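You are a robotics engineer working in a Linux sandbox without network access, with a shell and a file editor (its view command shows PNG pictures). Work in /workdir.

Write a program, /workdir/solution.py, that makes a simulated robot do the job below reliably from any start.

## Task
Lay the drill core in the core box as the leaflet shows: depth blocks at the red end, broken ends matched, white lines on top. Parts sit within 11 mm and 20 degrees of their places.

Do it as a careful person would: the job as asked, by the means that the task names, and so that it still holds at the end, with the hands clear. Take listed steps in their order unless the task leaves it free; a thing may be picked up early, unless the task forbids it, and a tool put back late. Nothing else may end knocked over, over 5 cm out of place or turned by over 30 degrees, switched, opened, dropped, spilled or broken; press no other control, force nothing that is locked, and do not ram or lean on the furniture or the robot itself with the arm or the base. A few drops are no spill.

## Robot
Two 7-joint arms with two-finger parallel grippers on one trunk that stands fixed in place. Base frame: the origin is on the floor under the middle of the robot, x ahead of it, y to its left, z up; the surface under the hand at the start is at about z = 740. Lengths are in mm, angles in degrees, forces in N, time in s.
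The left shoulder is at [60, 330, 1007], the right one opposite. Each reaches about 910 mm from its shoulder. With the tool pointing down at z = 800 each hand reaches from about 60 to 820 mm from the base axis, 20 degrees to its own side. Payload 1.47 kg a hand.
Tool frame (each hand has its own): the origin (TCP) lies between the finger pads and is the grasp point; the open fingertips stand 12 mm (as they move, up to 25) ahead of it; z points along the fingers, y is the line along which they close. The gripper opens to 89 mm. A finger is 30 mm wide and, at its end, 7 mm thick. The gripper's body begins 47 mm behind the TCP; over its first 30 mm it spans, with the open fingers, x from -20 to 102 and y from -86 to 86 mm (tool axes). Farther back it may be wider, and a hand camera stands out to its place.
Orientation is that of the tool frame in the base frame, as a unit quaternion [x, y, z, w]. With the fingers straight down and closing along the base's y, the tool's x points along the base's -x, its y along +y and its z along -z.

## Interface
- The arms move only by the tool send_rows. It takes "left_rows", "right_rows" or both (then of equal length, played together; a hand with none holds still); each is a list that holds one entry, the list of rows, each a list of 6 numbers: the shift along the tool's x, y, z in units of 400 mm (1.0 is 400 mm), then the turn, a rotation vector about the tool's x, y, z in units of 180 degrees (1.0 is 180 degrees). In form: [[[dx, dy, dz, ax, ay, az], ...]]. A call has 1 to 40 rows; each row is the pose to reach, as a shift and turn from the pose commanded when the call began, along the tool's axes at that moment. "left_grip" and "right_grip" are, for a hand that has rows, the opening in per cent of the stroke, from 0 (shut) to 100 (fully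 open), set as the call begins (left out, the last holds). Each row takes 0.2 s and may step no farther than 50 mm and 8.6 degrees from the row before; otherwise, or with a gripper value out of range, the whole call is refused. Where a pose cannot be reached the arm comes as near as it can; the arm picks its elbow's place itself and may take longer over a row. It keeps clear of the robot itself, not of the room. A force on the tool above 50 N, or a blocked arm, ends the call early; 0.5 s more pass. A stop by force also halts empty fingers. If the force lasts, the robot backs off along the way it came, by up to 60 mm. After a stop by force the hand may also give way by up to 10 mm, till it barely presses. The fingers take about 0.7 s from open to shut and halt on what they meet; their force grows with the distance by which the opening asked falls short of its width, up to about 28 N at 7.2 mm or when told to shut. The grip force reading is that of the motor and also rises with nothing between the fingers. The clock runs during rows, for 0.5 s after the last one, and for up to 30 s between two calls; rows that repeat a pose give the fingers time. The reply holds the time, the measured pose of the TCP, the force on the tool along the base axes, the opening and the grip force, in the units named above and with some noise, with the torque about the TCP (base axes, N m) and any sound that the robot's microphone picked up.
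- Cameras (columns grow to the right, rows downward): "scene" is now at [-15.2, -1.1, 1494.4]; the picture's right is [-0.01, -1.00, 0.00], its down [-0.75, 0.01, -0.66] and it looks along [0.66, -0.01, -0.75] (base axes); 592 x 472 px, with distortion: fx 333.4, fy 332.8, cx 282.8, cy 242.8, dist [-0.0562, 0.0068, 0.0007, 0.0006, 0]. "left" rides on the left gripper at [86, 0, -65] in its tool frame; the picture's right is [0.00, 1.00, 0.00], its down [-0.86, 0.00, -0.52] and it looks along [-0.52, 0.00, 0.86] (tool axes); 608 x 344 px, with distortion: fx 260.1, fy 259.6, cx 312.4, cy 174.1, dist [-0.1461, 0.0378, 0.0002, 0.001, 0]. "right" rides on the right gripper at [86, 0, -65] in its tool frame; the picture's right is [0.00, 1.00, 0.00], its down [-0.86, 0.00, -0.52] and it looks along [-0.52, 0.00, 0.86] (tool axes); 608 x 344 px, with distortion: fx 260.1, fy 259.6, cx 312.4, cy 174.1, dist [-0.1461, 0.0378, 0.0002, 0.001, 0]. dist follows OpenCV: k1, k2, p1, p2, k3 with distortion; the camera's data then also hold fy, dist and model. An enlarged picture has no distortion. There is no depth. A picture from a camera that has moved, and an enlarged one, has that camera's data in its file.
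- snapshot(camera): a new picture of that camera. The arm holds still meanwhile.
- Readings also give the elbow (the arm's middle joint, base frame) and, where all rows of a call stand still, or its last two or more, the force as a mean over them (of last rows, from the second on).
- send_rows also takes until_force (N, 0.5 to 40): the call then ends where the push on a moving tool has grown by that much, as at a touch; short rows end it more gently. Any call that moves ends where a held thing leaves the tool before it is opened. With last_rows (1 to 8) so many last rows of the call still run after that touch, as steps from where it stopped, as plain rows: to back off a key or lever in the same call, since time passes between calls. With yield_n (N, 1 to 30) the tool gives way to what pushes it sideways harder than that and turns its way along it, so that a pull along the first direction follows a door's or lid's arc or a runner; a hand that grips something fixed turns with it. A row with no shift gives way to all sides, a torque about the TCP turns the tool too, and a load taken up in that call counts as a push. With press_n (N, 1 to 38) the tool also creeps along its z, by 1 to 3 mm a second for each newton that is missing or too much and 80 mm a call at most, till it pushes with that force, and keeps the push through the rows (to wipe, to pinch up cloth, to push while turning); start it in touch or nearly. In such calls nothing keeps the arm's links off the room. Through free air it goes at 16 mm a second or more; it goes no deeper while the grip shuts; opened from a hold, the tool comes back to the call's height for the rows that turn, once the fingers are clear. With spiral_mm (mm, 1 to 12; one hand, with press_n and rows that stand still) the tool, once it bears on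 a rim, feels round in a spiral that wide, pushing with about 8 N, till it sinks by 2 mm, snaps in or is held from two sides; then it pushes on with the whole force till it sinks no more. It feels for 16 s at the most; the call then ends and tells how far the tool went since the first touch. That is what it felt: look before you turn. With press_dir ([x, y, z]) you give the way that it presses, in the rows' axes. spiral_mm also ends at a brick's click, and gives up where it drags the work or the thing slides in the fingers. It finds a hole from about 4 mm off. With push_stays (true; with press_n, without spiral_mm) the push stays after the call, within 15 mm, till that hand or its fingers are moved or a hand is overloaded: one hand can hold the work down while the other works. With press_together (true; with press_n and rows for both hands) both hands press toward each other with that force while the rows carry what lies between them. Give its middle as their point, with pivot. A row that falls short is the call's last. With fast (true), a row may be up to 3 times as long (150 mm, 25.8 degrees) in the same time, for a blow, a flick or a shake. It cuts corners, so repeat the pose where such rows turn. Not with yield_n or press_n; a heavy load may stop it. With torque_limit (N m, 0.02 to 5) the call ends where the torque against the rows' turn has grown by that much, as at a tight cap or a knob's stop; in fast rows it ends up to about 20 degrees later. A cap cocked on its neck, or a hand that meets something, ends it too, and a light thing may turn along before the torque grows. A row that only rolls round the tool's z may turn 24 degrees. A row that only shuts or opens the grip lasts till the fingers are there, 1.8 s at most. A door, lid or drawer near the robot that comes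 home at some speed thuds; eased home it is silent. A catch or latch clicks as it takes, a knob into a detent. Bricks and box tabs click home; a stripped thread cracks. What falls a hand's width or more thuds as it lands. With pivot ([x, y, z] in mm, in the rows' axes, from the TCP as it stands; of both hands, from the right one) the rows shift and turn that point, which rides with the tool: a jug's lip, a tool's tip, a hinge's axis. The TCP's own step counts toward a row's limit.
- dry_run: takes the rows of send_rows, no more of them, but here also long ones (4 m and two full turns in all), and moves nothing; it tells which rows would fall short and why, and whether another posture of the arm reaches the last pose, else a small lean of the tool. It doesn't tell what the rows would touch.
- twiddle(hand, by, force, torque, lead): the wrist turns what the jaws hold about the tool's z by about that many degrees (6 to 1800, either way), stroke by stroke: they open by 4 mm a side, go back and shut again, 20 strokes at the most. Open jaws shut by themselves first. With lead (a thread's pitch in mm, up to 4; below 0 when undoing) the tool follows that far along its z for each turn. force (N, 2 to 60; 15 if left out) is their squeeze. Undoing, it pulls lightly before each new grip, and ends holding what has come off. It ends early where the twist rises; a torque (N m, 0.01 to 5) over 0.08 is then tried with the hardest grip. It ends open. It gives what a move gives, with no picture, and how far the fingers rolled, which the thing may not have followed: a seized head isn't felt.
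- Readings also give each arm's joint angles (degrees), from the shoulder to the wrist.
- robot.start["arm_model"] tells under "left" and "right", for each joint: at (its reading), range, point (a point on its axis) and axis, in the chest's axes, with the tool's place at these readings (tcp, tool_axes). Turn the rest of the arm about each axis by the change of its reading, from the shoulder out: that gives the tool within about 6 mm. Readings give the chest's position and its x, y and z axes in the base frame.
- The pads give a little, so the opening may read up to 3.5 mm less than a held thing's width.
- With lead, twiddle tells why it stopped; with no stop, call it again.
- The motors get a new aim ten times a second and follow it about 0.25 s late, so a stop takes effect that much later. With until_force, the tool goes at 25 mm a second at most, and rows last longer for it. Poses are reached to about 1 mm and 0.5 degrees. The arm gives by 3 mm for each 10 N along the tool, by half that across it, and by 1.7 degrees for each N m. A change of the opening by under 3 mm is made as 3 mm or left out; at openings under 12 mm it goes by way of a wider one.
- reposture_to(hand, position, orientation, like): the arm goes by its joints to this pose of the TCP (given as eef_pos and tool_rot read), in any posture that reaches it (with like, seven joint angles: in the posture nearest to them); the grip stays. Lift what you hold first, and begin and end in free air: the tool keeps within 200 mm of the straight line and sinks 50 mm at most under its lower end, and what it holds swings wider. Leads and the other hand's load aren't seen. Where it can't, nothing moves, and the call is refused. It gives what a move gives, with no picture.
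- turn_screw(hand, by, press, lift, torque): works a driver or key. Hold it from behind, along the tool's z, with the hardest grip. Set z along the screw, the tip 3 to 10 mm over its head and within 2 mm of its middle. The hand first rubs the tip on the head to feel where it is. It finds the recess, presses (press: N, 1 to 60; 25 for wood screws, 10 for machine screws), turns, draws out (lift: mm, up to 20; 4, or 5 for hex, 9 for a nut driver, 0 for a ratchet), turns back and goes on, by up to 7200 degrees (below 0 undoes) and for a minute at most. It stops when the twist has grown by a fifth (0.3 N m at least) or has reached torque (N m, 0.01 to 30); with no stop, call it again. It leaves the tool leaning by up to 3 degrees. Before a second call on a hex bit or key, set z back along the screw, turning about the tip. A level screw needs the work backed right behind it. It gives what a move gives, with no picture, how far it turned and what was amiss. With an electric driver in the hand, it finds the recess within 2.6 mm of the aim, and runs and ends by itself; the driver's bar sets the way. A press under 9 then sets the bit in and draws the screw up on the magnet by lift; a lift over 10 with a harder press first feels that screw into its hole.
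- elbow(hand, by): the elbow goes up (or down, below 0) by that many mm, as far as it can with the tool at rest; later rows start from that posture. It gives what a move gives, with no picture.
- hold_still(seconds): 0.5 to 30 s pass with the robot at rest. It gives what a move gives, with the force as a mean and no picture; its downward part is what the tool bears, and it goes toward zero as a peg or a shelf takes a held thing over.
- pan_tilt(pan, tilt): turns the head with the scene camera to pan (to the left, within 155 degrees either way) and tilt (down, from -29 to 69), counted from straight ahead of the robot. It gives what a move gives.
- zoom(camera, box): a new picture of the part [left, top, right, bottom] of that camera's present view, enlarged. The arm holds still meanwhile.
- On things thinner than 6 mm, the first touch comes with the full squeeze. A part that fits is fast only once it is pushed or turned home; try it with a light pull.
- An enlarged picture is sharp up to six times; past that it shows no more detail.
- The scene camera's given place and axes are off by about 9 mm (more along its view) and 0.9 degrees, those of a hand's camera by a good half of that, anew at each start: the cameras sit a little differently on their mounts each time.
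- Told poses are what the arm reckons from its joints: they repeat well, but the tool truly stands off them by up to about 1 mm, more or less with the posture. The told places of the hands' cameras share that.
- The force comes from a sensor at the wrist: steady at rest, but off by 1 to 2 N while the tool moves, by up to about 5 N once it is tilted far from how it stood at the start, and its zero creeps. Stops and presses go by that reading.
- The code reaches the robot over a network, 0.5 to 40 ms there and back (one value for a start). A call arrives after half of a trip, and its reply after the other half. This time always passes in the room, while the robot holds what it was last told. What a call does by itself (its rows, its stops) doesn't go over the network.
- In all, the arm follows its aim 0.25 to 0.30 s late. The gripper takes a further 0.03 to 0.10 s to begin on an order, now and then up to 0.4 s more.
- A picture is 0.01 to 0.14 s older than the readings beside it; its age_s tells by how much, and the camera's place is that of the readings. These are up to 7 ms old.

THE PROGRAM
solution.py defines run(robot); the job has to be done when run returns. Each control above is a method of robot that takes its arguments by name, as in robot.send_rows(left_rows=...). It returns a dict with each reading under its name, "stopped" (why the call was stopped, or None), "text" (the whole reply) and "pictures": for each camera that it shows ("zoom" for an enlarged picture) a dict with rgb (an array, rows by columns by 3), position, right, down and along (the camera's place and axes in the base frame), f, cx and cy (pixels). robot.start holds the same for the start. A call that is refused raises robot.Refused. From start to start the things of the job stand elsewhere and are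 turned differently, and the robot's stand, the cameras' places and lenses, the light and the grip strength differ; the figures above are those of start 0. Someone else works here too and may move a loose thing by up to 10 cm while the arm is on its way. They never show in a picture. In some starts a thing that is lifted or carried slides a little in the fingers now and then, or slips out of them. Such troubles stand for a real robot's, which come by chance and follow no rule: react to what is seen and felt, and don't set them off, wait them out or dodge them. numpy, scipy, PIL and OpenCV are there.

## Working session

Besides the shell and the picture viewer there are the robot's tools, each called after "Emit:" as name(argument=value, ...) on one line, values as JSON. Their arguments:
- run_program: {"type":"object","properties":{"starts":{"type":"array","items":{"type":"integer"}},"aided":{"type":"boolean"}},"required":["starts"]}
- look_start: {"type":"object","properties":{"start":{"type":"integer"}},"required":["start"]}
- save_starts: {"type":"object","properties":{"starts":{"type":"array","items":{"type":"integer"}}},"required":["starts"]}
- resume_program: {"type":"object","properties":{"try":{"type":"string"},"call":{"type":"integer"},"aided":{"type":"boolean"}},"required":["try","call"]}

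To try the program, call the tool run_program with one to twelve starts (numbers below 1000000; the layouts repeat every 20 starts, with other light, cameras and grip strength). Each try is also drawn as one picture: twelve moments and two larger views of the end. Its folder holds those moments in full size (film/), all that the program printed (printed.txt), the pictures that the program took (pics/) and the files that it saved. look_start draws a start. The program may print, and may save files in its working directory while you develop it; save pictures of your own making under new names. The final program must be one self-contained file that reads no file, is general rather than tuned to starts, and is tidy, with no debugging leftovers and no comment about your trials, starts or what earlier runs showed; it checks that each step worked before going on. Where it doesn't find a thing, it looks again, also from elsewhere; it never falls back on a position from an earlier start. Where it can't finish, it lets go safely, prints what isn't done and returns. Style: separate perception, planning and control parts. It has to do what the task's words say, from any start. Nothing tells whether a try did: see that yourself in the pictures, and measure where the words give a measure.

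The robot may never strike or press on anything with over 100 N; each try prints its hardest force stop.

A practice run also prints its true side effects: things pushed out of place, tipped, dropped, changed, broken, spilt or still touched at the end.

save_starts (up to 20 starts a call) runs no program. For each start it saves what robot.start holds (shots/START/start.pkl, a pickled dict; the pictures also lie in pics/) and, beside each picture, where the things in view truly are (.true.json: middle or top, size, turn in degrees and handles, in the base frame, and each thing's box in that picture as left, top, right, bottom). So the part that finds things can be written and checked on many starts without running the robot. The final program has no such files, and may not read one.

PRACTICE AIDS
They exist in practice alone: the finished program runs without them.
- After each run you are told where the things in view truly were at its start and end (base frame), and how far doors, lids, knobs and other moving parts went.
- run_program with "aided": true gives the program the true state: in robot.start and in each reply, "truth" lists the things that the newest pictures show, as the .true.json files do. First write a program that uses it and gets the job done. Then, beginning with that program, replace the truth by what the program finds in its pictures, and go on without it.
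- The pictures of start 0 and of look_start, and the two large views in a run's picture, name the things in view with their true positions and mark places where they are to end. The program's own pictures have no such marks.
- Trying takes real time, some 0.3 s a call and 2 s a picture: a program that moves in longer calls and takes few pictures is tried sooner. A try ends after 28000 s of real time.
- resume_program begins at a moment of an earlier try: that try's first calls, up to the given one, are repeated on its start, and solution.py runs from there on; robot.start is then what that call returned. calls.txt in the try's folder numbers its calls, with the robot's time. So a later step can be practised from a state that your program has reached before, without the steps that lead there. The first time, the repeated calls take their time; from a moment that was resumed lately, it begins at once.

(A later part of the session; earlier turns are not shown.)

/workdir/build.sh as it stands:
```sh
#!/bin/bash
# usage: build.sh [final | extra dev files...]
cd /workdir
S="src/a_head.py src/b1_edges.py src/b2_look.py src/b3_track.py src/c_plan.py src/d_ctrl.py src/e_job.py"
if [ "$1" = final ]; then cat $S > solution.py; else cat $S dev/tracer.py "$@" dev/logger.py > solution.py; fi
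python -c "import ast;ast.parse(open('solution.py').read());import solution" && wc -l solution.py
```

```bash
cd /workdir && cat src/d_ctrl.py src/e_job.py
```

```text
# ======================================================================================
# Control
# ======================================================================================
class Head:
    """The scene camera."""

    def __init__(self, robot):
        self.robot, self.camera, self.view = robot, Camera(), None

    def look(self, pan=0.0, tilt=52.0):
        self.robot.pan_tilt(pan=pan, tilt=tilt)
        self.view = Picture(self.robot.snapshot(camera="scene")["pictures"]["scene"], self.camera)
        return self.view

    def zoom(self, point, reach=190.0):
        """An enlarged picture of the table round a point, within the last view."""
        corners = self.view.project(grid((-reach, reach), (-reach, reach), (0, 50)) + (point[0], point[1], TABLE))
        box = np.r_[np.maximum(corners.min(0), 0), np.minimum(corners.max(0), self.view.size)]
        reply = self.robot.zoom(camera="scene", box=box.round().astype(int).tolist())
        return Picture(reply["pictures"]["zoom"], self.camera)


class Arm:
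    """One arm: its readings, its camera and its moves."""

    def __init__(self, robot, side):
        self.robot, self.side, self.camera = robot, side, Camera()
        self.read(robot.start)

    def read(self, reply):
        self.pose = Pose(reply[self.side + "_eef_pos"], Rotation.from_quat(reply[self.side + "_tool_rot"]).as_matrix())
        self.opening = reply[self.side + "_gripper_width"]
        self.joints = reply[self.side + "_joint angles"]
        self.stopped = reply.get("stopped")

    def is_at(self, pose):
        return near(self.pose, pose, 6.0, 2.0)

    @property
    def is_holding(self):
        """Have the fingers, told to shut, halted on a part?"""
        return self.opening > 18.0

    @property
    def is_twisted(self):
        """Has the upper arm or the wrist turned over?  Then the reach is shorter and the readings less true."""
        return abs(self.joints[2]) > 50.0 or abs(self.joints[4]) > 90.0 or self.joints[5] < 0.0

    def look(self):
        data = self.robot.snapshot(camera=self.side)["pictures"][self.side]
        return Picture(data, self.camera, finger_solids(self.pose, self.opening + 5.0, 1.5))

    def follow(self, path, opening=None, **options):
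        """Go along poses; True if the last one was reached."""
        grip = {} if opening is None else {self.side + "_grip": float(np.clip(100.0 * opening / STROKE, 0, 100))}
        goal = path[-1]
        while path:
            count = 1
            while count < min(len(path), 40) and angle_between(self.pose.R, path[count].R) < 165.0:
                count += 1
            steps, path = [self.pose.inv @ pose for pose in path[:count]], path[count:]
            rows = [np.r_[step.p / 400.0, turn_vector(step.R) / 180.0].tolist() for step in steps]
            self.read(self.robot.send_rows(**{self.side + "_rows": [rows]}, **grip, **options))
            if self.stopped:
                return False
            if path:
                path = sweep(self.side, self.pose, path[0]) + path[1:]
        return self.is_at(goal)

    def move(self, goal, step=34.0):
        return self.follow(sweep(self.side, self.pose, goal, step) + [goal])

    def feel(self, legs, force):
        """Go to each (pose, step) in turn, as far as the first touch."""
        path = []
        for pose, step in legs:
            path += sweep(self.side, path[-1] if path else self.pose, pose, step, 2.0)
        self.follow(path, until_force=force)

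    def wipe(self, way, force):
        """Move along a way while pressing down."""
        path = sweep(self.side, self.pose, self.pose.shifted(way), 4.0)
        self.follow(path, press_n=force, press_dir=(-self.pose.R[2]).tolist())

    def grip(self, opening):
        self.follow([self.pose], opening)

    def release(self):
        """Open by a hair, so that the part slides down between the fingers; then open and rise."""
        width = self.opening
        self.grip(width + 1.7)
        self.grip(width + ROOM_TO_RELEASE)
        self.move(above(self.pose), 20.0)

    def reposture(self, goal):
        """Go to a pose by the joints, into the elbow-up posture; False if that is refused."""
        try:
            self.read(self.robot.reposture_to(hand=self.side, position=goal.p.tolist(),
                                              orientation=Rotation.from_matrix(goal.R).as_quat().tolist(),
                                              like=joint_guess(self.side, goal)))
        except self.robot.Refused:
            return False
        return True


# ======================================================================================
# The job
# ======================================================================================
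SCENE_TILES = ((610, 0), (480, 330), (480, -330), (780, 330), (780, -330), (380, 0))
HAND_TILES = grid((400, 580, 760), (0, 220, -220, 440, -440), TABLE)
Move = namedtuple("Move", "outcome plan")


class Stuck(Exception):
    """The job can't go on."""


def is_hopeless(moves):
    outcomes = [move.outcome for move in moves]
    return len(moves) >= 24 or outcomes.count("sought") >= 2 or outcomes.count("shoved") >= 6


class Job:
    def __init__(self, robot):
        self.world, self.head = World(), Head(robot)
        self.arms = {side: Arm(robot, side) for side in SIDES}
        self.held = None        # (arm, part, grasp) while a part is in a hand

    # ---- getting about ----------------------------------------------------------------
    def go(self, arm, goal, opening=None):
        load = [part_solid(self.held[1], self.held[2].pose.inv)] if self.held and self.held[0] is arm else []
        path = plan_path(self.world, arm.side, arm.pose, goal, opening or arm.opening, load)
        return arm.follow(path + [goal], opening)

    def straighten(self, arm):
        if arm.is_twisted and self.go(arm, ready_pose(arm.side)):
            arm.reposture(ready_pose(arm.side))

    def travel(self, arm, goal, opening=None):
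        """Go to a pose through free air; where a twisted arm falls short, straighten it and go again."""
        if self.go(arm, goal, opening):
            return True
        if arm.stopped or not arm.is_twisted:
            return False
        self.straighten(arm)
        return not arm.stopped and self.go(arm, goal, opening)

    def park(self, arm):
        for _ in range(2):
            if not arm.is_at(park_pose(arm.side)):
                self.straighten(arm)
                if not self.travel(arm, park_pose(arm.side)):
                    arm.move(arm.pose.shifted(40.0 * Z))

    def park_both(self):
        for arm in self.arms.values():
            self.park(arm)

    def use(self, side):
        """The arm of a side, with the other one out of its way."""
        for arm in self.arms.values():
            if arm.side != side:
                self.park(arm)
        self.straighten(self.arms[side])
        return self.arms[side]

    def pictures_from(self, arm, poses):
        pictures = []
        for pose in poses:
            self.travel(arm, pose, STROKE)
            pictures.append(arm.look())
        return pictures

    # ---- finding things ---------------------------------------------------------------
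    def find_fixtures(self):
        """Find the box, the leaflet and the racks with the scene camera; its view is left on them."""
        world, box = self.world, None
        for pan, tilt in ((0, 52), (0, 42), (12, 48), (-12, 48)):
            view = self.head.look(pan, tilt)
            balance([view])
            box, world.leaflet = find_box([view]), find_leaflet([view]) or world.leaflet
            if box and world.leaflet:
                break
        if box is None:
            raise Stuck("the core box was not found")
        world.racks = [rack for rack in (find_rack([view], s) for s in SIDES.values()) if rack]
        world.note_box(box)

    def calibrate(self, arm):
        for _ in range(2):
            box = calibrate_hand(self.pictures_from(arm, box_views(arm.side, self.world.box)), self.world.box)
            if box:
                return self.world.note_box(box)
            self.park(arm)
            self.find_fixtures()
        raise Stuck(f"the {arm.side} hand's camera did not make out the core box")

    def survey(self):
        world, views = self.world, {}
        for side, arm in self.arms.items():
            arm.reposture(ready_pose(side))
            self.park(arm)
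        self.find_fixtures()
        for side in SIDES:
            arm = self.use(side)
            self.calibrate(arm)
            views[side] = self.pictures_from(arm, side_views(side))
        self.park_both()
        apparent = find_box([self.head.look()]) or world.box
        calibrate_scene(self.head.zoom(world.box.p), apparent, world.box)
        world.leaflet = find_leaflet([self.head.view]) or world.leaflet
        if world.leaflet:
            world.leaflet = refine_leaflet([self.head.view, *views["left"], *views["right"]], world)
        world.racks = [rack for rack in (find_rack([self.head.view], s) for s in SIDES.values()) if rack]
        for least_support in (CLEAR_SUPPORT, 0.0):
            for part in sorted(world.parts, key=lambda part: part.is_block):
                if part.pose is None:
                    finds = [find_part(views[side], world, part, (640, s * 380), 280, may_lean=False)
                             for side, s in SIDES.items()]
                    found = max(filter(None, finds), key=merit, default=None)
                    world.note_part(part, found.pose if found and found.support > least_support else None)
        for part in world.parts:
            if part.pose is None:
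                self.locate(part)

    def places_to_look(self, part, last_seen):
        """Where the part was last, then where the scene camera shows it, then all over the table."""
        if last_seen is not None:
            yield last_seen
        self.park_both()
        finds = (find_part([self.head.zoom(tile)], self.world, part, tile, 200) for tile in SCENE_TILES)
        for found in sorted(filter(None, finds), key=merit, reverse=True)[:4]:
            yield found.pose.p
        middle = self.world.box.p if last_seen is None else last_seen
        yield from sorted(HAND_TILES, key=lambda tile: np.linalg.norm(tile - middle))

    def locate(self, part, last_seen=None, side=None):
        """Search for a part with the hands' cameras; a faint find counts only if there is no clear one."""
        self.world.note_part(part, None)
        faint = None
        for point in self.places_to_look(part, last_seen):
            own = "left" if point[1] > 0 else "right"
            arm = self.use(side if side and abs(point[1]) < 150 else own)
            pictures = self.pictures_from(arm, close_views(self.world, arm.side, point))
            found = self.find_among_neighbours(part, point, pictures) if pictures else None
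            if found and merit(found) > CLEAR_MERIT:
                return self.world.note_part(part, found.pose)
            faint = faint or found
        self.world.note_part(part, faint and faint.pose)

    def find_among_neighbours(self, part, point, pictures):
        """The fit of a part near a point; first note where those round it are, which it may have knocked."""
        world = self.world
        around = [other for other in world.parts if other.pose and np.linalg.norm((other.pose.p - point)[:2]) < 130]
        unsure = {other: other.pose for other in around if not self.check(other, pictures)}
        for other in unsure:
            world.note_part(other, None)
        for other, pose in unsure.items():
            found = find_part(pictures, world, other, pose.p, 80, CLEAR_SUPPORT)
            world.note_part(other, found and found.pose)
        found = find_part(pictures, world, part, point, 160)
        for other, pose in unsure.items():
            world.note_part(other, other.pose or pose)
        return found

    def check(self, part, pictures):
        """Note the part's pose if the pictures show it about where it was."""
        pose = track_lying(pictures, self.world, part)
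        if pose:
            self.world.note_part(part, pose)
        return pose is not None

    def check_box(self, arm, picture):
        """Note the box's pose from above it, or seek it anew if it has been moved."""
        load = [part_solid(self.held[1], arm.pose @ self.held[2].pose.inv)] if self.held else []
        box = track_box(picture, self.world, load)
        if box:
            self.world.note_box(box)
        else:
            self.park_both()
            self.find_fixtures()
        return box is not None

    def inspect(self):
        """Look over the box with the hands clear, and closer at any part that seems out of place."""
        self.park_both()
        picture = self.head.zoom(self.world.box.p)
        if not track_box(picture, self.world):
            self.find_fixtures()
        for part in self.world.parts:
            if part.laid:
                pose = track_lying([picture], self.world, part)
                if pose is None or not near(pose, part.pose, 5.0, 12.0):
                    self.locate(part, part.pose.p)

    # ---- moving a part ----------------------------------------------------------------
    def reach_over(self, part, plan):
        return self.travel(self.use(plan.side), above(approach(part.pose, plan.grasp)), plan.grasp.opening)

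    def lies_as_planned(self, part, plan, looks):
        """Look at a part from above it; seek it if it has gone, or if the last of these `looks` disagreed too."""
        def agrees():
            return part.pose is not None and near(part.pose, planned, 6.0, 9.0 + 3.0 * looks)

        planned = part.pose
        if self.check(part, [self.arms[plan.side].look()]) and (agrees() or looks % 2 == 0):
            return agrees()
        self.locate(part, planned.p, plan.side)
        return agrees() and self.reach_over(part, plan)

    def pick(self, arm, part, grasp):
        """Grasp a part from above it and lift it.  False if the grasp did not come off."""
        tool = approach(part.pose, grasp)
        arm.move(above(tool, 34.0))
        arm.feel([(tool, 5.0)], 5.0)
        if np.linalg.norm(arm.pose.p - tool.p) < 4.5:
            arm.grip(0.0)
            if arm.is_holding and arm.opening < grasp.width + 5.0:
                self.held = arm, part, settled(part, grasp, arm.pose, arm.opening)
                self.world.note_part(part, None)
                arm.move(above(arm.pose), 20.0)
                return True
            arm.grip(grasp.opening)
        arm.move(above(tool), 20.0)
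        return False

    def carry(self, plan):
        """Bring the held part to the plan's target and let it go there.  False if it is not let go."""
        arm, part, grasp = self.held
        for _ in range(3):
            if not near(grasp.pose, plan.grasp.pose, 8.0, 6.0):
                plan = plan_release(self.world, part, arm.side, grasp)
            target = plan and (seat(self.world, part)[0] if plan.final else plan.target)
            if not (target and arm.is_holding and self.travel(arm, above(target @ grasp.pose)) and arm.is_holding):
                return False
            picture = arm.look()
            seen = track_held(picture, part, arm.pose, grasp.pose)
            grasp = grasp._replace(pose=seen or grasp.pose)
            self.held = arm, part, grasp
            ready = near(grasp.pose, plan.grasp.pose, 8.0, 6.0) and (not plan.final or self.check_box(arm, picture))
            if ready and (self.lower_into_box(picture) if plan.final else self.lower_onto(target)):
                self.let_go(in_doubt=seen is None)
                return True
        return False

    def lower_into_box(self, picture):
        """Let the held part down into its channel by feel; if it doesn't get there, rise again."""
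        arm, part, grasp = self.held
        load = part_solid(part, arm.pose @ grasp.pose.inv)
        picture.blinds.append(load)
        for other in self.world.parts:
            if other.laid and abs(other.place.p - part.place.p)[1] < 1 and near(other.pose, load.pose, 130.0, 180.0):
                self.check(other, [picture])
        entry, rest = (pose @ grasp.pose for pose in seat(self.world, part))
        arm.move(above(entry, 46.0))
        if arm.is_holding:
            arm.feel([(above(entry, 9.0), 5.0), (above(rest, 7.0), 2.5), (above(rest, -4.0), 1.5)], 3.0)
        if 5.0 < arm.pose.p[2] - rest.p[2] < 11.0 and arm.is_holding:
            back = arm.pose.shifted(self.world.box.R[:, 0])
            arm.move(back)
            arm.feel([(back.at_height(rest.p[2] - 4.0), 1.5)], 5.0)
        if arm.pose.p[2] - rest.p[2] <= 5.5 and arm.is_holding:
            return True
        arm.move(arm.pose.at_height(entry.p[2] + HOVER), 20.0)
        return False

    def lower_onto(self, target):
        """Let the held part down by feel; an early touch is felt for a second time."""
        arm, _, grasp = self.held
        tool = target @ grasp.pose
        for force in (3.0, 5.0):
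            if arm.is_holding and arm.pose.p[2] > tool.p[2] + 6.0:
                arm.feel([(above(tool, 6.0), 5.0), (above(tool, -10.0), 2.0)], force)
        return arm.is_holding

    def let_go(self, in_doubt):
        """Release the part where it stands, and see how it has come to lie."""
        (arm, part, grasp), self.held = self.held, None
        pose = arm.pose @ grasp.pose.inv
        self.world.note_part(part, grounded(self.world, part, pose, 8.0) or pose)
        arm.release()
        if in_doubt or not self.check(part, [arm.look()]):
            self.locate(part, pose.p, arm.side)

    def set_aside(self):
        """Put the held part down on a free spot as it hangs; if it has slipped out, find it."""
        arm, part, grasp = self.held
        if arm.is_holding:
            pose = Pose(R=arm.pose.R) @ grasp.pose.inv
            spots = free_spots(self.world.obstacles()) or [arm.pose.p]
            target = Pose((*spots[0][:2], TABLE + np.abs(pose.R[2]) @ part.half), pose.R)
            if not self.travel(arm, above(target @ grasp.pose)):
                target = (arm.pose @ grasp.pose.inv).at_height(target.p[2])
            if arm.is_holding and self.lower_onto(target):
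                return self.let_go(in_doubt=True)
        self.held, fell_at = None, (arm.pose @ grasp.pose.inv).p
        arm.move(arm.pose.at_height(max(arm.pose.p[2], TABLE + 125.0)), 20.0)
        self.locate(part, fell_at, arm.side)

    def shove(self, part, plan):
        """Shift a part with shut fingers, from behind it or by bearing lightly on its top; then find it."""
        arm = self.use(plan.side)
        if self.travel(arm, above(plan.tool), 0.0):
            arm.move(above(plan.tool, 20.0 if plan.on_top else 40.0))
            arm.feel([(above(plan.tool, -10.0 if plan.on_top else 0.0), 2.5)], 3.0)
            if plan.on_top and arm.stopped:
                arm.wipe(plan.way, 6.0)
            elif not plan.on_top and near(arm.pose, plan.tool, 6.0, 3.0):
                arm.feel([(arm.pose.shifted(plan.way), 5.0)], 10.0)
                arm.move(arm.pose.shifted(-4.0 * unit(plan.way)))
            arm.move(above(arm.pose), 20.0)
        self.locate(part, part.pose.p + plan.way / 2, arm.side)

    def advance(self, part, moves):
        """Make the next move with a part, in the light of the earlier ones, and tell how it went."""
        if part.pose is None:
            self.locate(part)
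            return Move("sought", None)
        outcomes = [move.outcome for move in moves if move.outcome != "looked"]
        failed = [move.plan for move in moves if move.outcome in ("missed", "lost")]
        plan = None if outcomes[-2:] == ["missed", "missed"] else plan_pick(self.world, part, failed)
        if plan is None:
            plan = plan_shove(self.world, part, [move.plan for move in moves if move.outcome == "shoved"])
            if plan is None:
                self.locate(part, part.pose.p)
                return Move("sought", None)
            self.shove(part, plan)
            return Move("shoved", plan)
        if not self.reach_over(part, plan):
            return Move("missed", plan)
        looks = len(list(itertools.takewhile(lambda move: move.outcome == "looked", reversed(moves))))
        if not self.lies_as_planned(part, plan, looks):
            return Move("looked", plan)
        if not self.pick(self.arms[plan.side], part, plan.grasp):
            self.locate(part, part.pose.p, plan.side)
            return Move("missed", plan)
        if not self.carry(plan):
            self.set_aside()
            self.inspect()
            return Move("lost", plan)
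        return Move("carried", plan)

    def work(self):
        self.survey()
        for _ in range(3):
            moves = {part: [] for part in self.world.parts}
            while part := next_part(self.world, [part for part in moves if is_hopeless(moves[part])]):
                moves[part].append(self.advance(part, moves[part]))
            self.inspect()
            if all(is_done(part) for part in self.world.parts):
                break

    def finish(self):
        if self.held:
            self.set_aside()
        self.park_both()


def run(robot):
    job = Job(robot)
    for step in (job.work, job.finish):
        try:
            step()
        except (Stuck, robot.Refused) as problem:
            print("Stopped:", problem)
    left_over = [part.name for part in job.world.parts if not is_done(part)]
    print("Not in place: " + ", ".join(left_over) if left_over else "The core is laid.")
```

```bash
cd /workdir && ./build.sh final && awk 'length>120' solution.py | wc -l && grep -n -i -E "truth|open\(|pickle|debug|trial|start [0-9]|TODO" solution.py | head; grep -n "print(" solution.py; cp solution.py v/solution_final_a.py
```

```text
1788 solution.py
0
792:def label_print(text):
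809:                score += cv2.matchTemplate(ink, label_print(part.label), cv2.TM_CCOEFF_NORMED).max() - 0.45
1786:            print("Stopped:", problem)
1788:    print("Not in place: " + ", ".join(left_over) if left_over else "The core is laid.")
```

Emit:
run_program(starts=[100,101,102,103,104,105,106,107,108,109])

```text
start 100: the program ran to its end; ended at 593 s after 303 calls; force stops 0; side effects: none; picture: runs/023_start100/film.png
truly, at the start (base frame, mm): core box middle [618.0, -37.0, 765.0], turned -103.0 degrees; yellow depth block middle [767.0, 300.0, 763.0], turned -76.0 degrees; core piece middle [569.0, -442.0, 764.0], turned -89.0 degrees; core piece middle [539.0, 428.0, 764.0], turned 86.0 degrees; core piece middle [636.0, -317.0, 764.0], turned -89.0 degrees; core piece middle [600.0, 306.0, 764.0], turned -94.0 degrees; blue depth block middle [758.0, -298.0, 763.0], turned -75.0 degrees; core piece middle [496.0, -311.0, 764.0], turned 91.0 degrees; core piece middle [530.0, 308.0, 764.0], turned -94.0 degrees; core piece middle [639.0, -438.0, 764.0], turned -89.0 degrees; core piece middle [669.0, 292.0, 764.0], turned 86.0 degrees; white depth block middle [777.0, 376.0, 763.0], turned -122.0 degrees; core piece middle [679.0, 416.0, 764.0], turned -94.0 degrees; core piece middle [566.0, -317.0, 764.0], turned -89.0 degrees; core piece middle [609.0, 423.0, 764.0], turned 86.0 degrees; core piece middle [499.0, -436.0, 764.0], turned -89.0 degrees
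truly, at the end (base frame, mm): core box middle [618.0, -37.0, 765.0], turned -103.0 degrees; yellow depth block middle [712.0, 98.0, 775.0], turned -103.0 degrees; core piece middle [702.0, 50.0, 770.0], turned -103.0 degrees; core piece middle [685.0, -19.0, 770.0], turned -103.0 degrees; core piece middle [667.0, -101.0, 770.0], turned -103.0 degrees; core piece middle [651.0, -165.0, 770.0], turned -102.0 degrees; blue depth block middle [652.0, 112.0, 775.0], turned -103.0 degrees; core piece middle [638.0, 55.0, 770.0], turned -103.0 degrees; core piece middle [625.0, -7.0, 770.0], turned -103.0 degrees; core piece middle [607.0, -84.0, 770.0], turned -104.0 degrees; core piece middle [590.0, -159.0, 770.0], turned -103.0 degrees; white depth block middle [592.0, 126.0, 775.0], turned -103.0 degrees; core piece middle [581.0, 77.0, 770.0], turned -104.0 degrees; core piece middle [564.0, 5.0, 770.0], turned -103.0 degrees; core piece middle [549.0, -60.0, 770.0], turned -103.0 degrees; core piece middle [533.0, -133.0, 770.0], turned -102.0 degrees
The core is laid.

start 101: the program ran to its end; ended at 600 s after 313 calls; force stops 0; side effects: none; picture: runs/023_start101/film.png
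truly, at the start (base frame, mm): core box middle [665.0, 2.0, 765.0], turned -89.0 degrees; yellow depth block middle [720.0, 279.0, 763.0], turned -84.0 degrees; core piece middle [522.0, -415.0, 764.0], turned -102.0 degrees; core piece middle [474.0, 440.0, 764.0], turned 82.0 degrees; core piece middle [616.0, -307.0, 764.0], turned -102.0 degrees; core piece middle [526.0, 314.0, 764.0], turned -98.0 degrees; blue depth block middle [795.0, -312.0, 763.0], turned -87.0 degrees; core piece middle [480.0, -271.0, 764.0], turned 78.0 degrees; core piece middle [456.0, 321.0, 764.0], turned -98.0 degrees; core piece middle [591.0, -427.0, 764.0], turned -102.0 degrees; core piece middle [594.0, 295.0, 764.0], turned 82.0 degrees; white depth block middle [787.0, 331.0, 763.0], turned -63.0 degrees; core piece middle [612.0, 418.0, 764.0], turned -98.0 degrees; core piece middle [547.0, -292.0, 764.0], turned -102.0 degrees; core piece middle [543.0, 430.0, 764.0], turned 82.0 degrees; core piece middle [455.0, -392.0, 764.0], turned -102.0 degrees
truly, at the end (base frame, mm): core box middle [665.0, 2.0, 765.0], turned -89.0 degrees; yellow depth block middle [723.0, 154.0, 775.0], turned -89.0 degrees; core piece middle [726.0, 105.0, 770.0], turned -88.0 degrees; core piece middle [727.0, 35.0, 770.0], turned -89.0 degrees; core piece middle [728.0, -50.0, 770.0], turned -89.0 degrees; core piece middle [729.0, -116.0, 770.0], turned -89.0 degrees; blue depth block middle [663.0, 155.0, 775.0], turned -89.0 degrees; core piece middle [663.0, 96.0, 770.0], turned -89.0 degrees; core piece middle [665.0, 31.0, 770.0], turned -89.0 degrees; core piece middle [666.0, -48.0, 770.0], turned -89.0 degrees; core piece middle [668.0, -124.0, 770.0], turned -89.0 degrees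; white depth block middle [600.0, 153.0, 775.0], turned -89.0 degrees; core piece middle [601.0, 103.0, 770.0], turned -89.0 degrees; core piece middle [602.0, 29.0, 770.0], turned -89.0 degrees; core piece middle [604.0, -38.0, 770.0], turned -88.0 degrees; core piece middle [606.0, -112.0, 770.0], turned -88.0 degrees
The core is laid.

start 102: the program ran to its end; ended at 705 s after 347 calls; force stops 0; side effects: none; picture: runs/023_start102/film.png
truly, at the start (base frame, mm): core box middle [586.0, 8.0, 765.0], turned -88.0 degrees; yellow depth block middle [805.0, 235.0, 763.0], turned -78.0 degrees; core piece middle [482.0, -417.0, 764.0], turned -112.0 degrees; core piece middle [510.0, 402.0, 764.0], turned 93.0 degrees; core piece middle [594.0, -328.0, 764.0], turned -112.0 degrees; core piece middle [586.0, 289.0, 764.0], turned -87.0 degrees; blue depth block middle [784.0, -289.0, 763.0], turned -92.0 degrees; core piece middle [468.0, -268.0, 764.0], turned 68.0 degrees; core piece middle [516.0, 283.0, 764.0], turned -87.0 degrees; core piece middle [548.0, -441.0, 764.0], turned -112.0 degrees; core piece middle [657.0, 284.0, 764.0], turned 93.0 degrees; white depth block middle [744.0, 389.0, 763.0], turned -91.0 degrees; core piece middle [650.0, 408.0, 764.0], turned -87.0 degrees; core piece middle [530.0, -301.0, 764.0], turned -112.0 degrees; core piece middle [580.0, 406.0, 764.0], turned 93.0 degrees; core piece middle [421.0, -383.0, 764.0], turned -112.0 degrees
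truly, at the end (base frame, mm): core box middle [586.0, 8.0, 765.0], turned -88.0 degrees; yellow depth block middle [643.0, 162.0, 775.0], turned -88.0 degrees; core piece middle [645.0, 113.0, 770.0], turned -88.0 degrees; core piece middle [647.0, 41.0, 770.0], turned -88.0 degrees; core piece middle [650.0, -43.0, 770.0], turned -89.0 degrees; core piece middle [652.0, -110.0, 770.0], turned -88.0 degrees; blue depth block middle [582.0, 160.0, 775.0], turned -88.0 degrees; core piece middle [583.0, 101.0, 770.0], turned -88.0 degrees; core piece middle [586.0, 38.0, 770.0], turned -88.0 degrees; core piece middle [588.0, -41.0, 770.0], turned -89.0 degrees; core piece middle [591.0, -118.0, 770.0], turned -89.0 degrees; white depth block middle [520.0, 158.0, 775.0], turned -88.0 degrees; core piece middle [522.0, 109.0, 770.0], turned -88.0 degrees; core piece middle [523.0, 35.0, 770.0], turned -88.0 degrees; core piece middle [526.0, -32.0, 770.0], turned -88.0 degrees; core piece middle [529.0, -105.0, 770.0], turned -88.0 degrees
The core is laid.

start 103: the program ran to its end; ended at 540 s after 276 calls; force stops 0; side effects: none; picture: runs/023_start103/film.png
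truly, at the start (base frame, mm): core box middle [617.0, -10.0, 765.0], turned -90.0 degrees; yellow depth block middle [704.0, 298.0, 763.0], turned -65.0 degrees; core piece middle [504.0, -408.0, 764.0], turned -99.0 degrees; core piece middle [407.0, 390.0, 764.0], turned 103.0 degrees; core piece middle [592.0, -295.0, 764.0], turned -99.0 degrees; core piece middle [500.0, 292.0, 764.0], turned -77.0 degrees; blue depth block middle [716.0, -286.0, 763.0], turned -71.0 degrees; core piece middle [455.0, -266.0, 764.0], turned 81.0 degrees; core piece middle [433.0, 274.0, 764.0], turned -77.0 degrees; core piece middle [574.0, -415.0, 764.0], turned -99.0 degrees; core piece middle [571.0, 298.0, 764.0], turned 103.0 degrees; white depth block middle [738.0, 362.0, 763.0], turned -84.0 degrees; core piece middle [544.0, 420.0, 764.0], turned -77.0 degrees; core piece middle [523.0, -284.0, 764.0], turned -99.0 degrees; core piece middle [475.0, 406.0, 764.0], turned 103.0 degrees; core piece middle [436.0, -389.0, 764.0], turned -99.0 degrees
truly, at the end (base frame, mm): core box middle [617.0, -10.0, 765.0], turned -90.0 degrees; yellow depth block middle [679.0, 141.0, 775.0], turned -89.0 degrees; core piece middle [679.0, 92.0, 770.0], turned -89.0 degrees; core piece middle [680.0, 21.0, 770.0], turned -90.0 degrees; core piece middle [679.0, -65.0, 770.0], turned -90.0 degrees; core piece middle [680.0, -130.0, 770.0], turned -90.0 degrees; blue depth block middle [616.0, 143.0, 775.0], turned -90.0 degrees; core piece middle [617.0, 84.0, 770.0], turned -90.0 degrees; core piece middle [618.0, 21.0, 770.0], turned -90.0 degrees; core piece middle [618.0, -60.0, 770.0], turned -90.0 degrees; core piece middle [619.0, -136.0, 770.0], turned -89.0 degrees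; white depth block middle [555.0, 142.0, 775.0], turned -90.0 degrees; core piece middle [556.0, 92.0, 770.0], turned -90.0 degrees; core piece middle [556.0, 17.0, 770.0], turned -90.0 degrees; core piece middle [557.0, -49.0, 770.0], turned -89.0 degrees; core piece middle [556.0, -123.0, 770.0], turned -89.0 degrees
The core is laid.

start 104: the program ran to its end; ended at 580 s after 296 calls; force stops 0; side effects: none; picture: runs/023_start104/film.png
truly, at the start (base frame, mm): core box middle [607.0, 8.0, 765.0], turned -89.0 degrees; yellow depth block middle [719.0, 255.0, 763.0], turned -59.0 degrees; core piece middle [562.0, -433.0, 764.0], turned -99.0 degrees; core piece middle [461.0, 391.0, 764.0], turned 105.0 degrees; core piece middle [652.0, -322.0, 764.0], turned -99.0 degrees; core piece middle [559.0, 297.0, 764.0], turned -75.0 degrees; blue depth block middle [805.0, -235.0, 763.0], turned -76.0 degrees; core piece middle [515.0, -291.0, 764.0], turned 81.0 degrees; core piece middle [492.0, 276.0, 764.0], turned -75.0 degrees; core piece middle [632.0, -442.0, 764.0], turned -99.0 degrees; core piece middle [629.0, 307.0, 764.0], turned 105.0 degrees; white depth block middle [819.0, 294.0, 763.0], turned -112.0 degrees; core piece middle [596.0, 427.0, 764.0], turned -75.0 degrees; core piece middle [583.0, -310.0, 764.0], turned -99.0 degrees; core piece middle [528.0, 410.0, 764.0], turned 105.0 degrees; core piece middle [495.0, -414.0, 764.0], turned -99.0 degrees
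truly, at the end (base frame, mm): core box middle [607.0, 8.0, 765.0], turned -89.0 degrees; yellow depth block middle [665.0, 161.0, 775.0], turned -89.0 degrees; core piece middle [668.0, 111.0, 770.0], turned -88.0 degrees; core piece middle [669.0, 42.0, 770.0], turned -88.0 degrees; core piece middle [669.0, -44.0, 770.0], turned -89.0 degrees; core piece middle [672.0, -110.0, 770.0], turned -89.0 degrees; blue depth block middle [604.0, 160.0, 775.0], turned -90.0 degrees; core piece middle [605.0, 102.0, 770.0], turned -90.0 degrees; core piece middle [606.0, 38.0, 770.0], turned -89.0 degrees; core piece middle [608.0, -41.0, 770.0], turned -89.0 degrees; core piece middle [609.0, -119.0, 770.0], turned -89.0 degrees; white depth block middle [544.0, 159.0, 775.0], turned -89.0 degrees; core piece middle [544.0, 110.0, 770.0], turned -89.0 degrees; core piece middle [546.0, 35.0, 770.0], turned -89.0 degrees; core piece middle [547.0, -32.0, 770.0], turned -89.0 degrees; core piece middle [547.0, -107.0, 770.0], turned -88.0 degrees
The core is laid.

start 105: the program ran to its end; ended at 522 s after 265 calls; force stops 0; side effects: none; picture: runs/023_start105/film.png
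truly, at the start (base frame, mm): core box middle [583.0, 0.0, 765.0], turned -72.0 degrees; yellow depth block middle [774.0, 273.0, 763.0], turned -62.0 degrees; core piece middle [564.0, -430.0, 764.0], turned -71.0 degrees; core piece middle [426.0, 415.0, 764.0], turned 93.0 degrees; core piece middle [590.0, -289.0, 764.0], turned -71.0 degrees; core piece middle [501.0, 302.0, 764.0], turned -87.0 degrees; blue depth block middle [723.0, -287.0, 763.0], turned -61.0 degrees; core piece middle [455.0, -327.0, 764.0], turned 109.0 degrees; core piece middle [431.0, 296.0, 764.0], turned -87.0 degrees; core piece middle [630.0, -404.0, 764.0], turned -71.0 degrees; core piece middle [571.0, 296.0, 764.0], turned 93.0 degrees; white depth block middle [684.0, 365.0, 763.0], turned -115.0 degrees; core piece middle [566.0, 421.0, 764.0], turned -87.0 degrees; core piece middle [524.0, -311.0, 764.0], turned -71.0 degrees; core piece middle [496.0, 419.0, 764.0], turned 93.0 degrees; core piece middle [495.0, -445.0, 764.0], turned -71.0 degrees
truly, at the end (base frame, mm): core box middle [583.0, 0.0, 765.0], turned -72.0 degrees; yellow depth block middle [596.0, 164.0, 775.0], turned -72.0 degrees; core piece middle [610.0, 118.0, 770.0], turned -72.0 degrees; core piece middle [632.0, 51.0, 770.0], turned -72.0 degrees; core piece middle [658.0, -31.0, 770.0], turned -72.0 degrees; core piece middle [679.0, -94.0, 770.0], turned -72.0 degrees; blue depth block middle [536.0, 145.0, 775.0], turned -72.0 degrees; core piece middle [555.0, 89.0, 770.0], turned -71.0 degrees; core piece middle [575.0, 27.0, 770.0], turned -72.0 degrees; core piece middle [599.0, -48.0, 770.0], turned -72.0 degrees; core piece middle [622.0, -121.0, 770.0], turned -72.0 degrees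; white depth block middle [478.0, 125.0, 775.0], turned -72.0 degrees; core piece middle [494.0, 79.0, 770.0], turned -72.0 degrees; core piece middle [515.0, 8.0, 770.0], turned -72.0 degrees; core piece middle [536.0, -57.0, 770.0], turned -71.0 degrees; core piece middle [559.0, -127.0, 770.0], turned -72.0 degrees
The core is laid.

start 106: the program ran to its end; ended at 580 s after 303 calls; force stops 0; side effects: none; picture: runs/023_start106/film.png
truly, at the start (base frame, mm): core box middle [642.0, 18.0, 765.0], turned -86.0 degrees; yellow depth block middle [741.0, 282.0, 763.0], turned -84.0 degrees; core piece middle [490.0, -428.0, 764.0], turned -110.0 degrees; core piece middle [452.0, 418.0, 764.0], turned 100.0 degrees; core piece middle [599.0, -336.0, 764.0], turned -110.0 degrees; core piece middle [541.0, 316.0, 764.0], turned -80.0 degrees; blue depth block middle [686.0, -324.0, 763.0], turned -99.0 degrees; core piece middle [471.0, -279.0, 764.0], turned 70.0 degrees; core piece middle [473.0, 301.0, 764.0], turned -80.0 degrees; core piece middle [557.0, -450.0, 764.0], turned -110.0 degrees; core piece middle [612.0, 320.0, 764.0], turned 100.0 degrees; white depth block middle [803.0, 242.0, 763.0], turned -69.0 degrees; core piece middle [590.0, 442.0, 764.0], turned -80.0 degrees; core piece middle [534.0, -311.0, 764.0], turned -110.0 degrees; core piece middle [521.0, 431.0, 764.0], turned 100.0 degrees; core piece middle [428.0, -396.0, 764.0], turned -110.0 degrees
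truly, at the end (base frame, mm): core box middle [642.0, 18.0, 765.0], turned -86.0 degrees; yellow depth block middle [694.0, 173.0, 775.0], turned -86.0 degrees; core piece middle [697.0, 123.0, 770.0], turned -86.0 degrees; core piece middle [701.0, 53.0, 770.0], turned -86.0 degrees; core piece middle [707.0, -33.0, 770.0], turned -86.0 degrees; core piece middle [712.0, -97.0, 770.0], turned -86.0 degrees; blue depth block middle [631.0, 171.0, 775.0], turned -87.0 degrees; core piece middle [635.0, 112.0, 770.0], turned -87.0 degrees; core piece middle [639.0, 50.0, 770.0], turned -86.0 degrees; core piece middle [645.0, -31.0, 770.0], turned -86.0 degrees; core piece middle [650.0, -108.0, 770.0], turned -87.0 degrees; white depth block middle [571.0, 166.0, 775.0], turned -86.0 degrees; core piece middle [573.0, 116.0, 770.0], turned -87.0 degrees; core piece middle [578.0, 42.0, 770.0], turned -86.0 degrees; core piece middle [583.0, -24.0, 770.0], turned -86.0 degrees; core piece middle [587.0, -98.0, 770.0], turned -86.0 degrees
The core is laid.

start 107: the program ran to its end; ended at 1026 s after 473 calls; force stops 0; side effects: none; picture: runs/023_start107/film.png
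truly, at the start (base frame, mm): core box middle [630.0, 25.0, 765.0], turned -100.0 degrees; yellow depth block middle [744.0, 272.0, 763.0], turned -86.0 degrees; core piece middle [583.0, -440.0, 764.0], turned -102.0 degrees; core piece middle [505.0, 441.0, 764.0], turned 84.0 degrees; core piece middle [678.0, -334.0, 764.0], turned -102.0 degrees; core piece middle [562.0, 318.0, 764.0], turned -96.0 degrees; blue depth block middle [763.0, -320.0, 763.0], turned -75.0 degrees; core piece middle [543.0, -296.0, 764.0], turned 78.0 degrees; core piece middle [492.0, 323.0, 764.0], turned -96.0 degrees; core piece middle [652.0, -453.0, 764.0], turned -102.0 degrees; core piece middle [630.0, 301.0, 764.0], turned 84.0 degrees; white depth block middle [773.0, 349.0, 763.0], turned -87.0 degrees; core piece middle [644.0, 425.0, 764.0], turned -96.0 degrees; core piece middle [610.0, -318.0, 764.0], turned -102.0 degrees; core piece middle [575.0, 434.0, 764.0], turned 84.0 degrees; core piece middle [516.0, -417.0, 764.0], turned -102.0 degrees
truly, at the end (base frame, mm): core box middle [630.0, 25.0, 765.0], turned -100.0 degrees; yellow depth block middle [717.0, 164.0, 775.0], turned -100.0 degrees; core piece middle [710.0, 116.0, 770.0], turned -99.0 degrees; core piece middle [696.0, 48.0, 770.0], turned -100.0 degrees; core piece middle [682.0, -36.0, 770.0], turned -100.0 degrees; core piece middle [670.0, -103.0, 770.0], turned -100.0 degrees; blue depth block middle [656.0, 175.0, 775.0], turned -100.0 degrees; core piece middle [645.0, 117.0, 770.0], turned -100.0 degrees; core piece middle [635.0, 55.0, 770.0], turned -100.0 degrees; core piece middle [622.0, -23.0, 770.0], turned -100.0 degrees; core piece middle [609.0, -99.0, 770.0], turned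 -100.0 degrees; white depth block middle [596.0, 185.0, 775.0], turned -100.0 degrees; core piece middle [587.0, 137.0, 770.0], turned -100.0 degrees; core piece middle [574.0, 63.0, 770.0], turned -99.0 degrees; core piece middle [563.0, -3.0, 770.0], turned -100.0 degrees; core piece middle [550.0, -75.0, 770.0], turned -100.0 degrees
The core is laid.

start 108: the program ran to its end; ended at 588 s after 297 calls; force stops 0; side effects: none; picture: runs/023_start108/film.png
truly, at the start (base frame, mm): core box middle [598.0, -5.0, 765.0], turned -91.0 degrees; yellow depth block middle [796.0, 294.0, 763.0], turned -115.0 degrees; core piece middle [518.0, -425.0, 764.0], turned -122.0 degrees; core piece middle [403.0, 377.0, 764.0], turned 114.0 degrees; core piece middle [643.0, -356.0, 764.0], turned -122.0 degrees; core piece middle [514.0, 299.0, 764.0], turned -66.0 degrees; blue depth block middle [759.0, -287.0, 763.0], turned -100.0 degrees; core piece middle [529.0, -276.0, 764.0], turned 58.0 degrees; core piece middle [452.0, 268.0, 764.0], turned -66.0 degrees; core piece middle [579.0, -460.0, 764.0], turned -122.0 degrees; core piece middle [582.0, 320.0, 764.0], turned 114.0 degrees; white depth block middle [876.0, 331.0, 763.0], turned -54.0 degrees; core piece middle [531.0, 433.0, 764.0], turned -66.0 degrees; core piece middle [584.0, -319.0, 764.0], turned -122.0 degrees; core piece middle [466.0, 406.0, 764.0], turned 114.0 degrees; core piece middle [463.0, -381.0, 764.0], turned -122.0 degrees
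truly, at the end (base frame, mm): core box middle [598.0, -5.0, 765.0], turned -91.0 degrees; yellow depth block middle [662.0, 146.0, 775.0], turned -90.0 degrees; core piece middle [661.0, 98.0, 770.0], turned -90.0 degrees; core piece middle [660.0, 27.0, 770.0], turned -91.0 degrees; core piece middle [659.0, -58.0, 770.0], turned -90.0 degrees; core piece middle [657.0, -125.0, 770.0], turned -91.0 degrees; blue depth block middle [599.0, 146.0, 775.0], turned -91.0 degrees; core piece middle [599.0, 88.0, 770.0], turned -91.0 degrees; core piece middle [598.0, 24.0, 770.0], turned -91.0 degrees; core piece middle [597.0, -55.0, 770.0], turned -91.0 degrees; core piece middle [597.0, -132.0, 770.0], turned -91.0 degrees; white depth block middle [537.0, 148.0, 775.0], turned -91.0 degrees; core piece middle [537.0, 97.0, 770.0], turned -91.0 degrees; core piece middle [536.0, 23.0, 770.0], turned -90.0 degrees; core piece middle [534.0, -45.0, 770.0], turned -91.0 degrees; core piece middle [535.0, -118.0, 770.0], turned -90.0 degrees
The core is laid.

start 109: the program ran to its end; ended at 642 s after 323 calls; force stops 0; side effects: none; picture: runs/023_start109/film.png
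truly, at the start (base frame, mm): core box middle [629.0, -5.0, 765.0], turned -100.0 degrees; yellow depth block middle [828.0, 270.0, 763.0], turned -71.0 degrees; core piece middle [564.0, -417.0, 764.0], turned -89.0 degrees; core piece middle [467.0, 410.0, 764.0], turned 110.0 degrees; core piece middle [632.0, -291.0, 764.0], turned -89.0 degrees; core piece middle [573.0, 325.0, 764.0], turned -70.0 degrees; blue depth block middle [717.0, -252.0, 763.0], turned -63.0 degrees; core piece middle [492.0, -285.0, 764.0], turned 91.0 degrees; core piece middle [508.0, 298.0, 764.0], turned -70.0 degrees; core piece middle [634.0, -413.0, 764.0], turned -89.0 degrees; core piece middle [642.0, 341.0, 764.0], turned 110.0 degrees; white depth block middle [750.0, 326.0, 763.0], turned -60.0 degrees; core piece middle [598.0, 458.0, 764.0], turned -70.0 degrees; core piece middle [562.0, -292.0, 764.0], turned -89.0 degrees; core piece middle [532.0, 435.0, 764.0], turned 110.0 degrees; core piece middle [494.0, -410.0, 764.0], turned -89.0 degrees
truly, at the end (base frame, mm): core box middle [629.0, -5.0, 765.0], turned -100.0 degrees; yellow depth block middle [718.0, 133.0, 775.0], turned -100.0 degrees; core piece middle [709.0, 86.0, 770.0], turned -100.0 degrees; core piece middle [697.0, 15.0, 770.0], turned -101.0 degrees; core piece middle [680.0, -69.0, 770.0], turned -100.0 degrees; core piece middle [670.0, -134.0, 770.0], turned -101.0 degrees; blue depth block middle [658.0, 145.0, 775.0], turned -100.0 degrees; core piece middle [647.0, 87.0, 770.0], turned -100.0 degrees; core piece middle [635.0, 25.0, 770.0], turned -100.0 degrees; core piece middle [621.0, -53.0, 770.0], turned -100.0 degrees; core piece middle [607.0, -129.0, 770.0], turned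 -100.0 degrees; white depth block middle [598.0, 156.0, 775.0], turned -101.0 degrees; core piece middle [587.0, 107.0, 770.0], turned -101.0 degrees; core piece middle [574.0, 34.0, 770.0], turned -101.0 degrees; core piece middle [561.0, -33.0, 770.0], turned -101.0 degrees; core piece middle [548.0, -105.0, 770.0], turned -101.0 degrees
The core is laid.
```

```bash
cd /workdir && cat dev/eval.py | head -60; cat dev/endtilt.py; ls runs/023_start107 runs/023_start107/film; python dev/eval.py 023 2>&1 | tail -30; python dev/endtilt.py 023 2>&1 | tail -12
```

```text
"""summary of runs: anomalies in the trace and, if aided, the true end errors"""
from truth import *
import re
SHOW=('INJECT','plan_shove','locate','set_aside','Traceback','Error','REFUSED','Stopped','Not in','left the tool; the commanded pose','sound','track_held None','track_box  -> None','plan_release','-> False','reach','blocked','plan_pick.*None','find_fixtures')
for d in sorted(glob.glob('runs/%s*'%sys.argv[1]),key=lambda d:int(d.split('start')[1])):
    if len(sys.argv)>2 and d.split('start')[1] not in sys.argv[2:]: continue
    T=open(d+'/out.txt').read().split('\n')
    ends=[l for l in T if l.startswith('END')]
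    e=[[float(x) for x in re.findall(r'-?\d+\.\d*',l.split('<')[0])] for l in ends]; e=np.array([x for x in e if len(x)==4])
    print('==',d,[l for l in T if l.startswith('time')],T[-2][:100],'| relays',sum('lower_onto' in l for l in T),'| own x %.1f..%.1f y %.1f z %.1f a %.1f'%(e[:,0].min(),e[:,0].max(),*np.abs(e[:,1:]).max(0)) if len(e) else '')
    for l in T[3:]:
        if any(re.search(w,l) for w in SHOW) and '[4 t' not in l or ('follow' in l and 'stopped in row' not in l): print('   ',l.strip()[:170])
"""the true tilt of the parts in the last picture that shows the whole box"""
from data import *
for d in sorted(glob.glob('runs/%s*'%sys.argv[1])):
    s=list(shots(d))[-1]; T=[t for t in s['truth'] if t['name']!='core box']
    print(d[9:],len(T),'max tilt',max(t['tilt'] for t in T),end=' | ')
runs/023_start107:
calls.txt
film
film.png
pics
printed.txt
solution.py

runs/023_start107/film:
00_0s.png
01_32s.png
02_61s.png
03_132s.png
04_165s.png
05_231s.png
06_296s.png
07_417s.png
08_516s.png
09_735s.png
10_879s.png
11_1026s.png
Traceback (most recent call last):
  File "/workdir/dev/eval.py", line 7, in <module>
    T=open(d+'/out.txt').read().split('\n')
      ~~~~^^^^^^^^^^^^^^
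FileNotFoundError: [Errno 2] No such file or directory: 'runs/023_start100/out.txt'
Traceback (most recent call last):
  File "/workdir/dev/endtilt.py", line 4, in <module>
    s=list(shots(d))[-1]; T=[t for t in s['truth'] if t['name']!='core box']
           ~~~~~^^^
  File "/workdir/dev/data.py", line 18, in shots
    for n,(name,kw,r) in enumerate(log(d)):
                                   ~~~^^^
  File "/workdir/dev/data.py", line 11, in log
    f=open(d+'/log.pkl','rb'); out=[]
FileNotFoundError: [Errno 2] No such file or directory: 'runs/023_start100/log.pkl'
```

View /workdir/runs/023_start107/film.png

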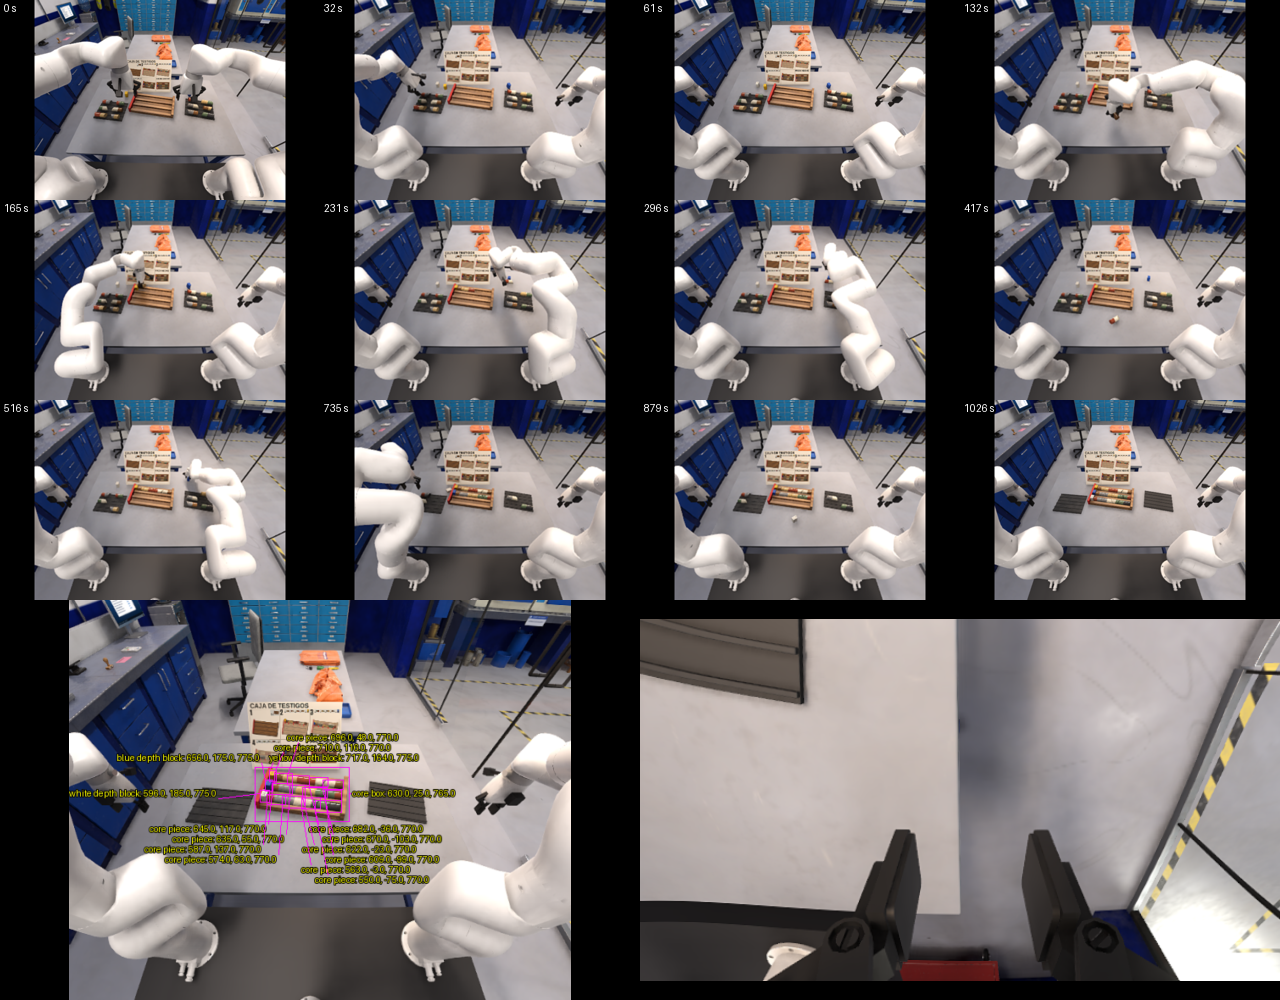

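```bash
cd /workdir && ls runs/023_start107/pics | wc -l; ls runs/023_start107/pics | tail -6; head -c 900 runs/023_start107/calls.txt; echo; tail -5 runs/023_start107/calls.txt | cut -c1-250; cat runs/023_start107/printed.txt | head; for d in runs/023_start*; do echo $d $(grep -c -i "left the tool" $d/calls.txt) $(grep -c -i "thud" $d/calls.txt); done
```

```text
228
517_zoom.json
517_zoom.png
519_left.json
519_left.png
521_left.json
521_left.png
1 3.5 s reposture_to
2 5.9 s send_rows
3 9.1 s reposture_to
4 11.5 s send_rows
5 12.5 s pan_tilt
6 12.5 s snapshot
7 17.7 s send_rows
8 17.7 s snapshot
9 21.7 s send_rows
10 21.7 s snapshot
11 25.4 s send_rows
12 25.4 s snapshot
13 27.4 s send_rows
14 27.4 s snapshot
15 30.1 s send_rows
16 30.1 s snapshot
17 32.2 s send_rows
18 32.2 s snapshot
19 36.2 s send_rows
20 41.0 s send_rows
21 41.0 s snapshot
22 44.9 s send_rows
23 44.9 s snapshot
24 48.7 s send_rows
25 48.7 s snapshot
26 50.6 s send_rows
27 50.7 s snapshot
28 53.5 s send_rows
29 53.5 s snapshot
30 55.7 s send_rows
31 55.7 s snapshot
32 59.7 s send_rows
33 60.7 s pan_tilt
34 60.7 s snapshot
35 61.0 s zoom
36 94.9 s send_rows
37 95.0 s snapshot
38 96.2 s send_rows
39 98.3 s send_rows
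40 99.4 s send_rows
41 101.2 s send_rows
42 102.9 s send_rows
43 102.9 s snapshot
44 104.1 s send_rows
45 108.7 s send_rows
46 110.0 s send_rows
47 
469 1016.3 s send_rows
470 1016.3 s snapshot
471 1018.5 s send_rows
472 1018.5 s snapshot
473 1025.6 s send_rows
The core is laid.
runs/023_start100 0 0
runs/023_start101 0 0
runs/023_start102 0 0
runs/023_start103 0 0
runs/023_start104 0 0
runs/023_start105 0 0
runs/023_start106 0 0
runs/023_start107 0 0
runs/023_start108 0 0
runs/023_start109 0 0
```

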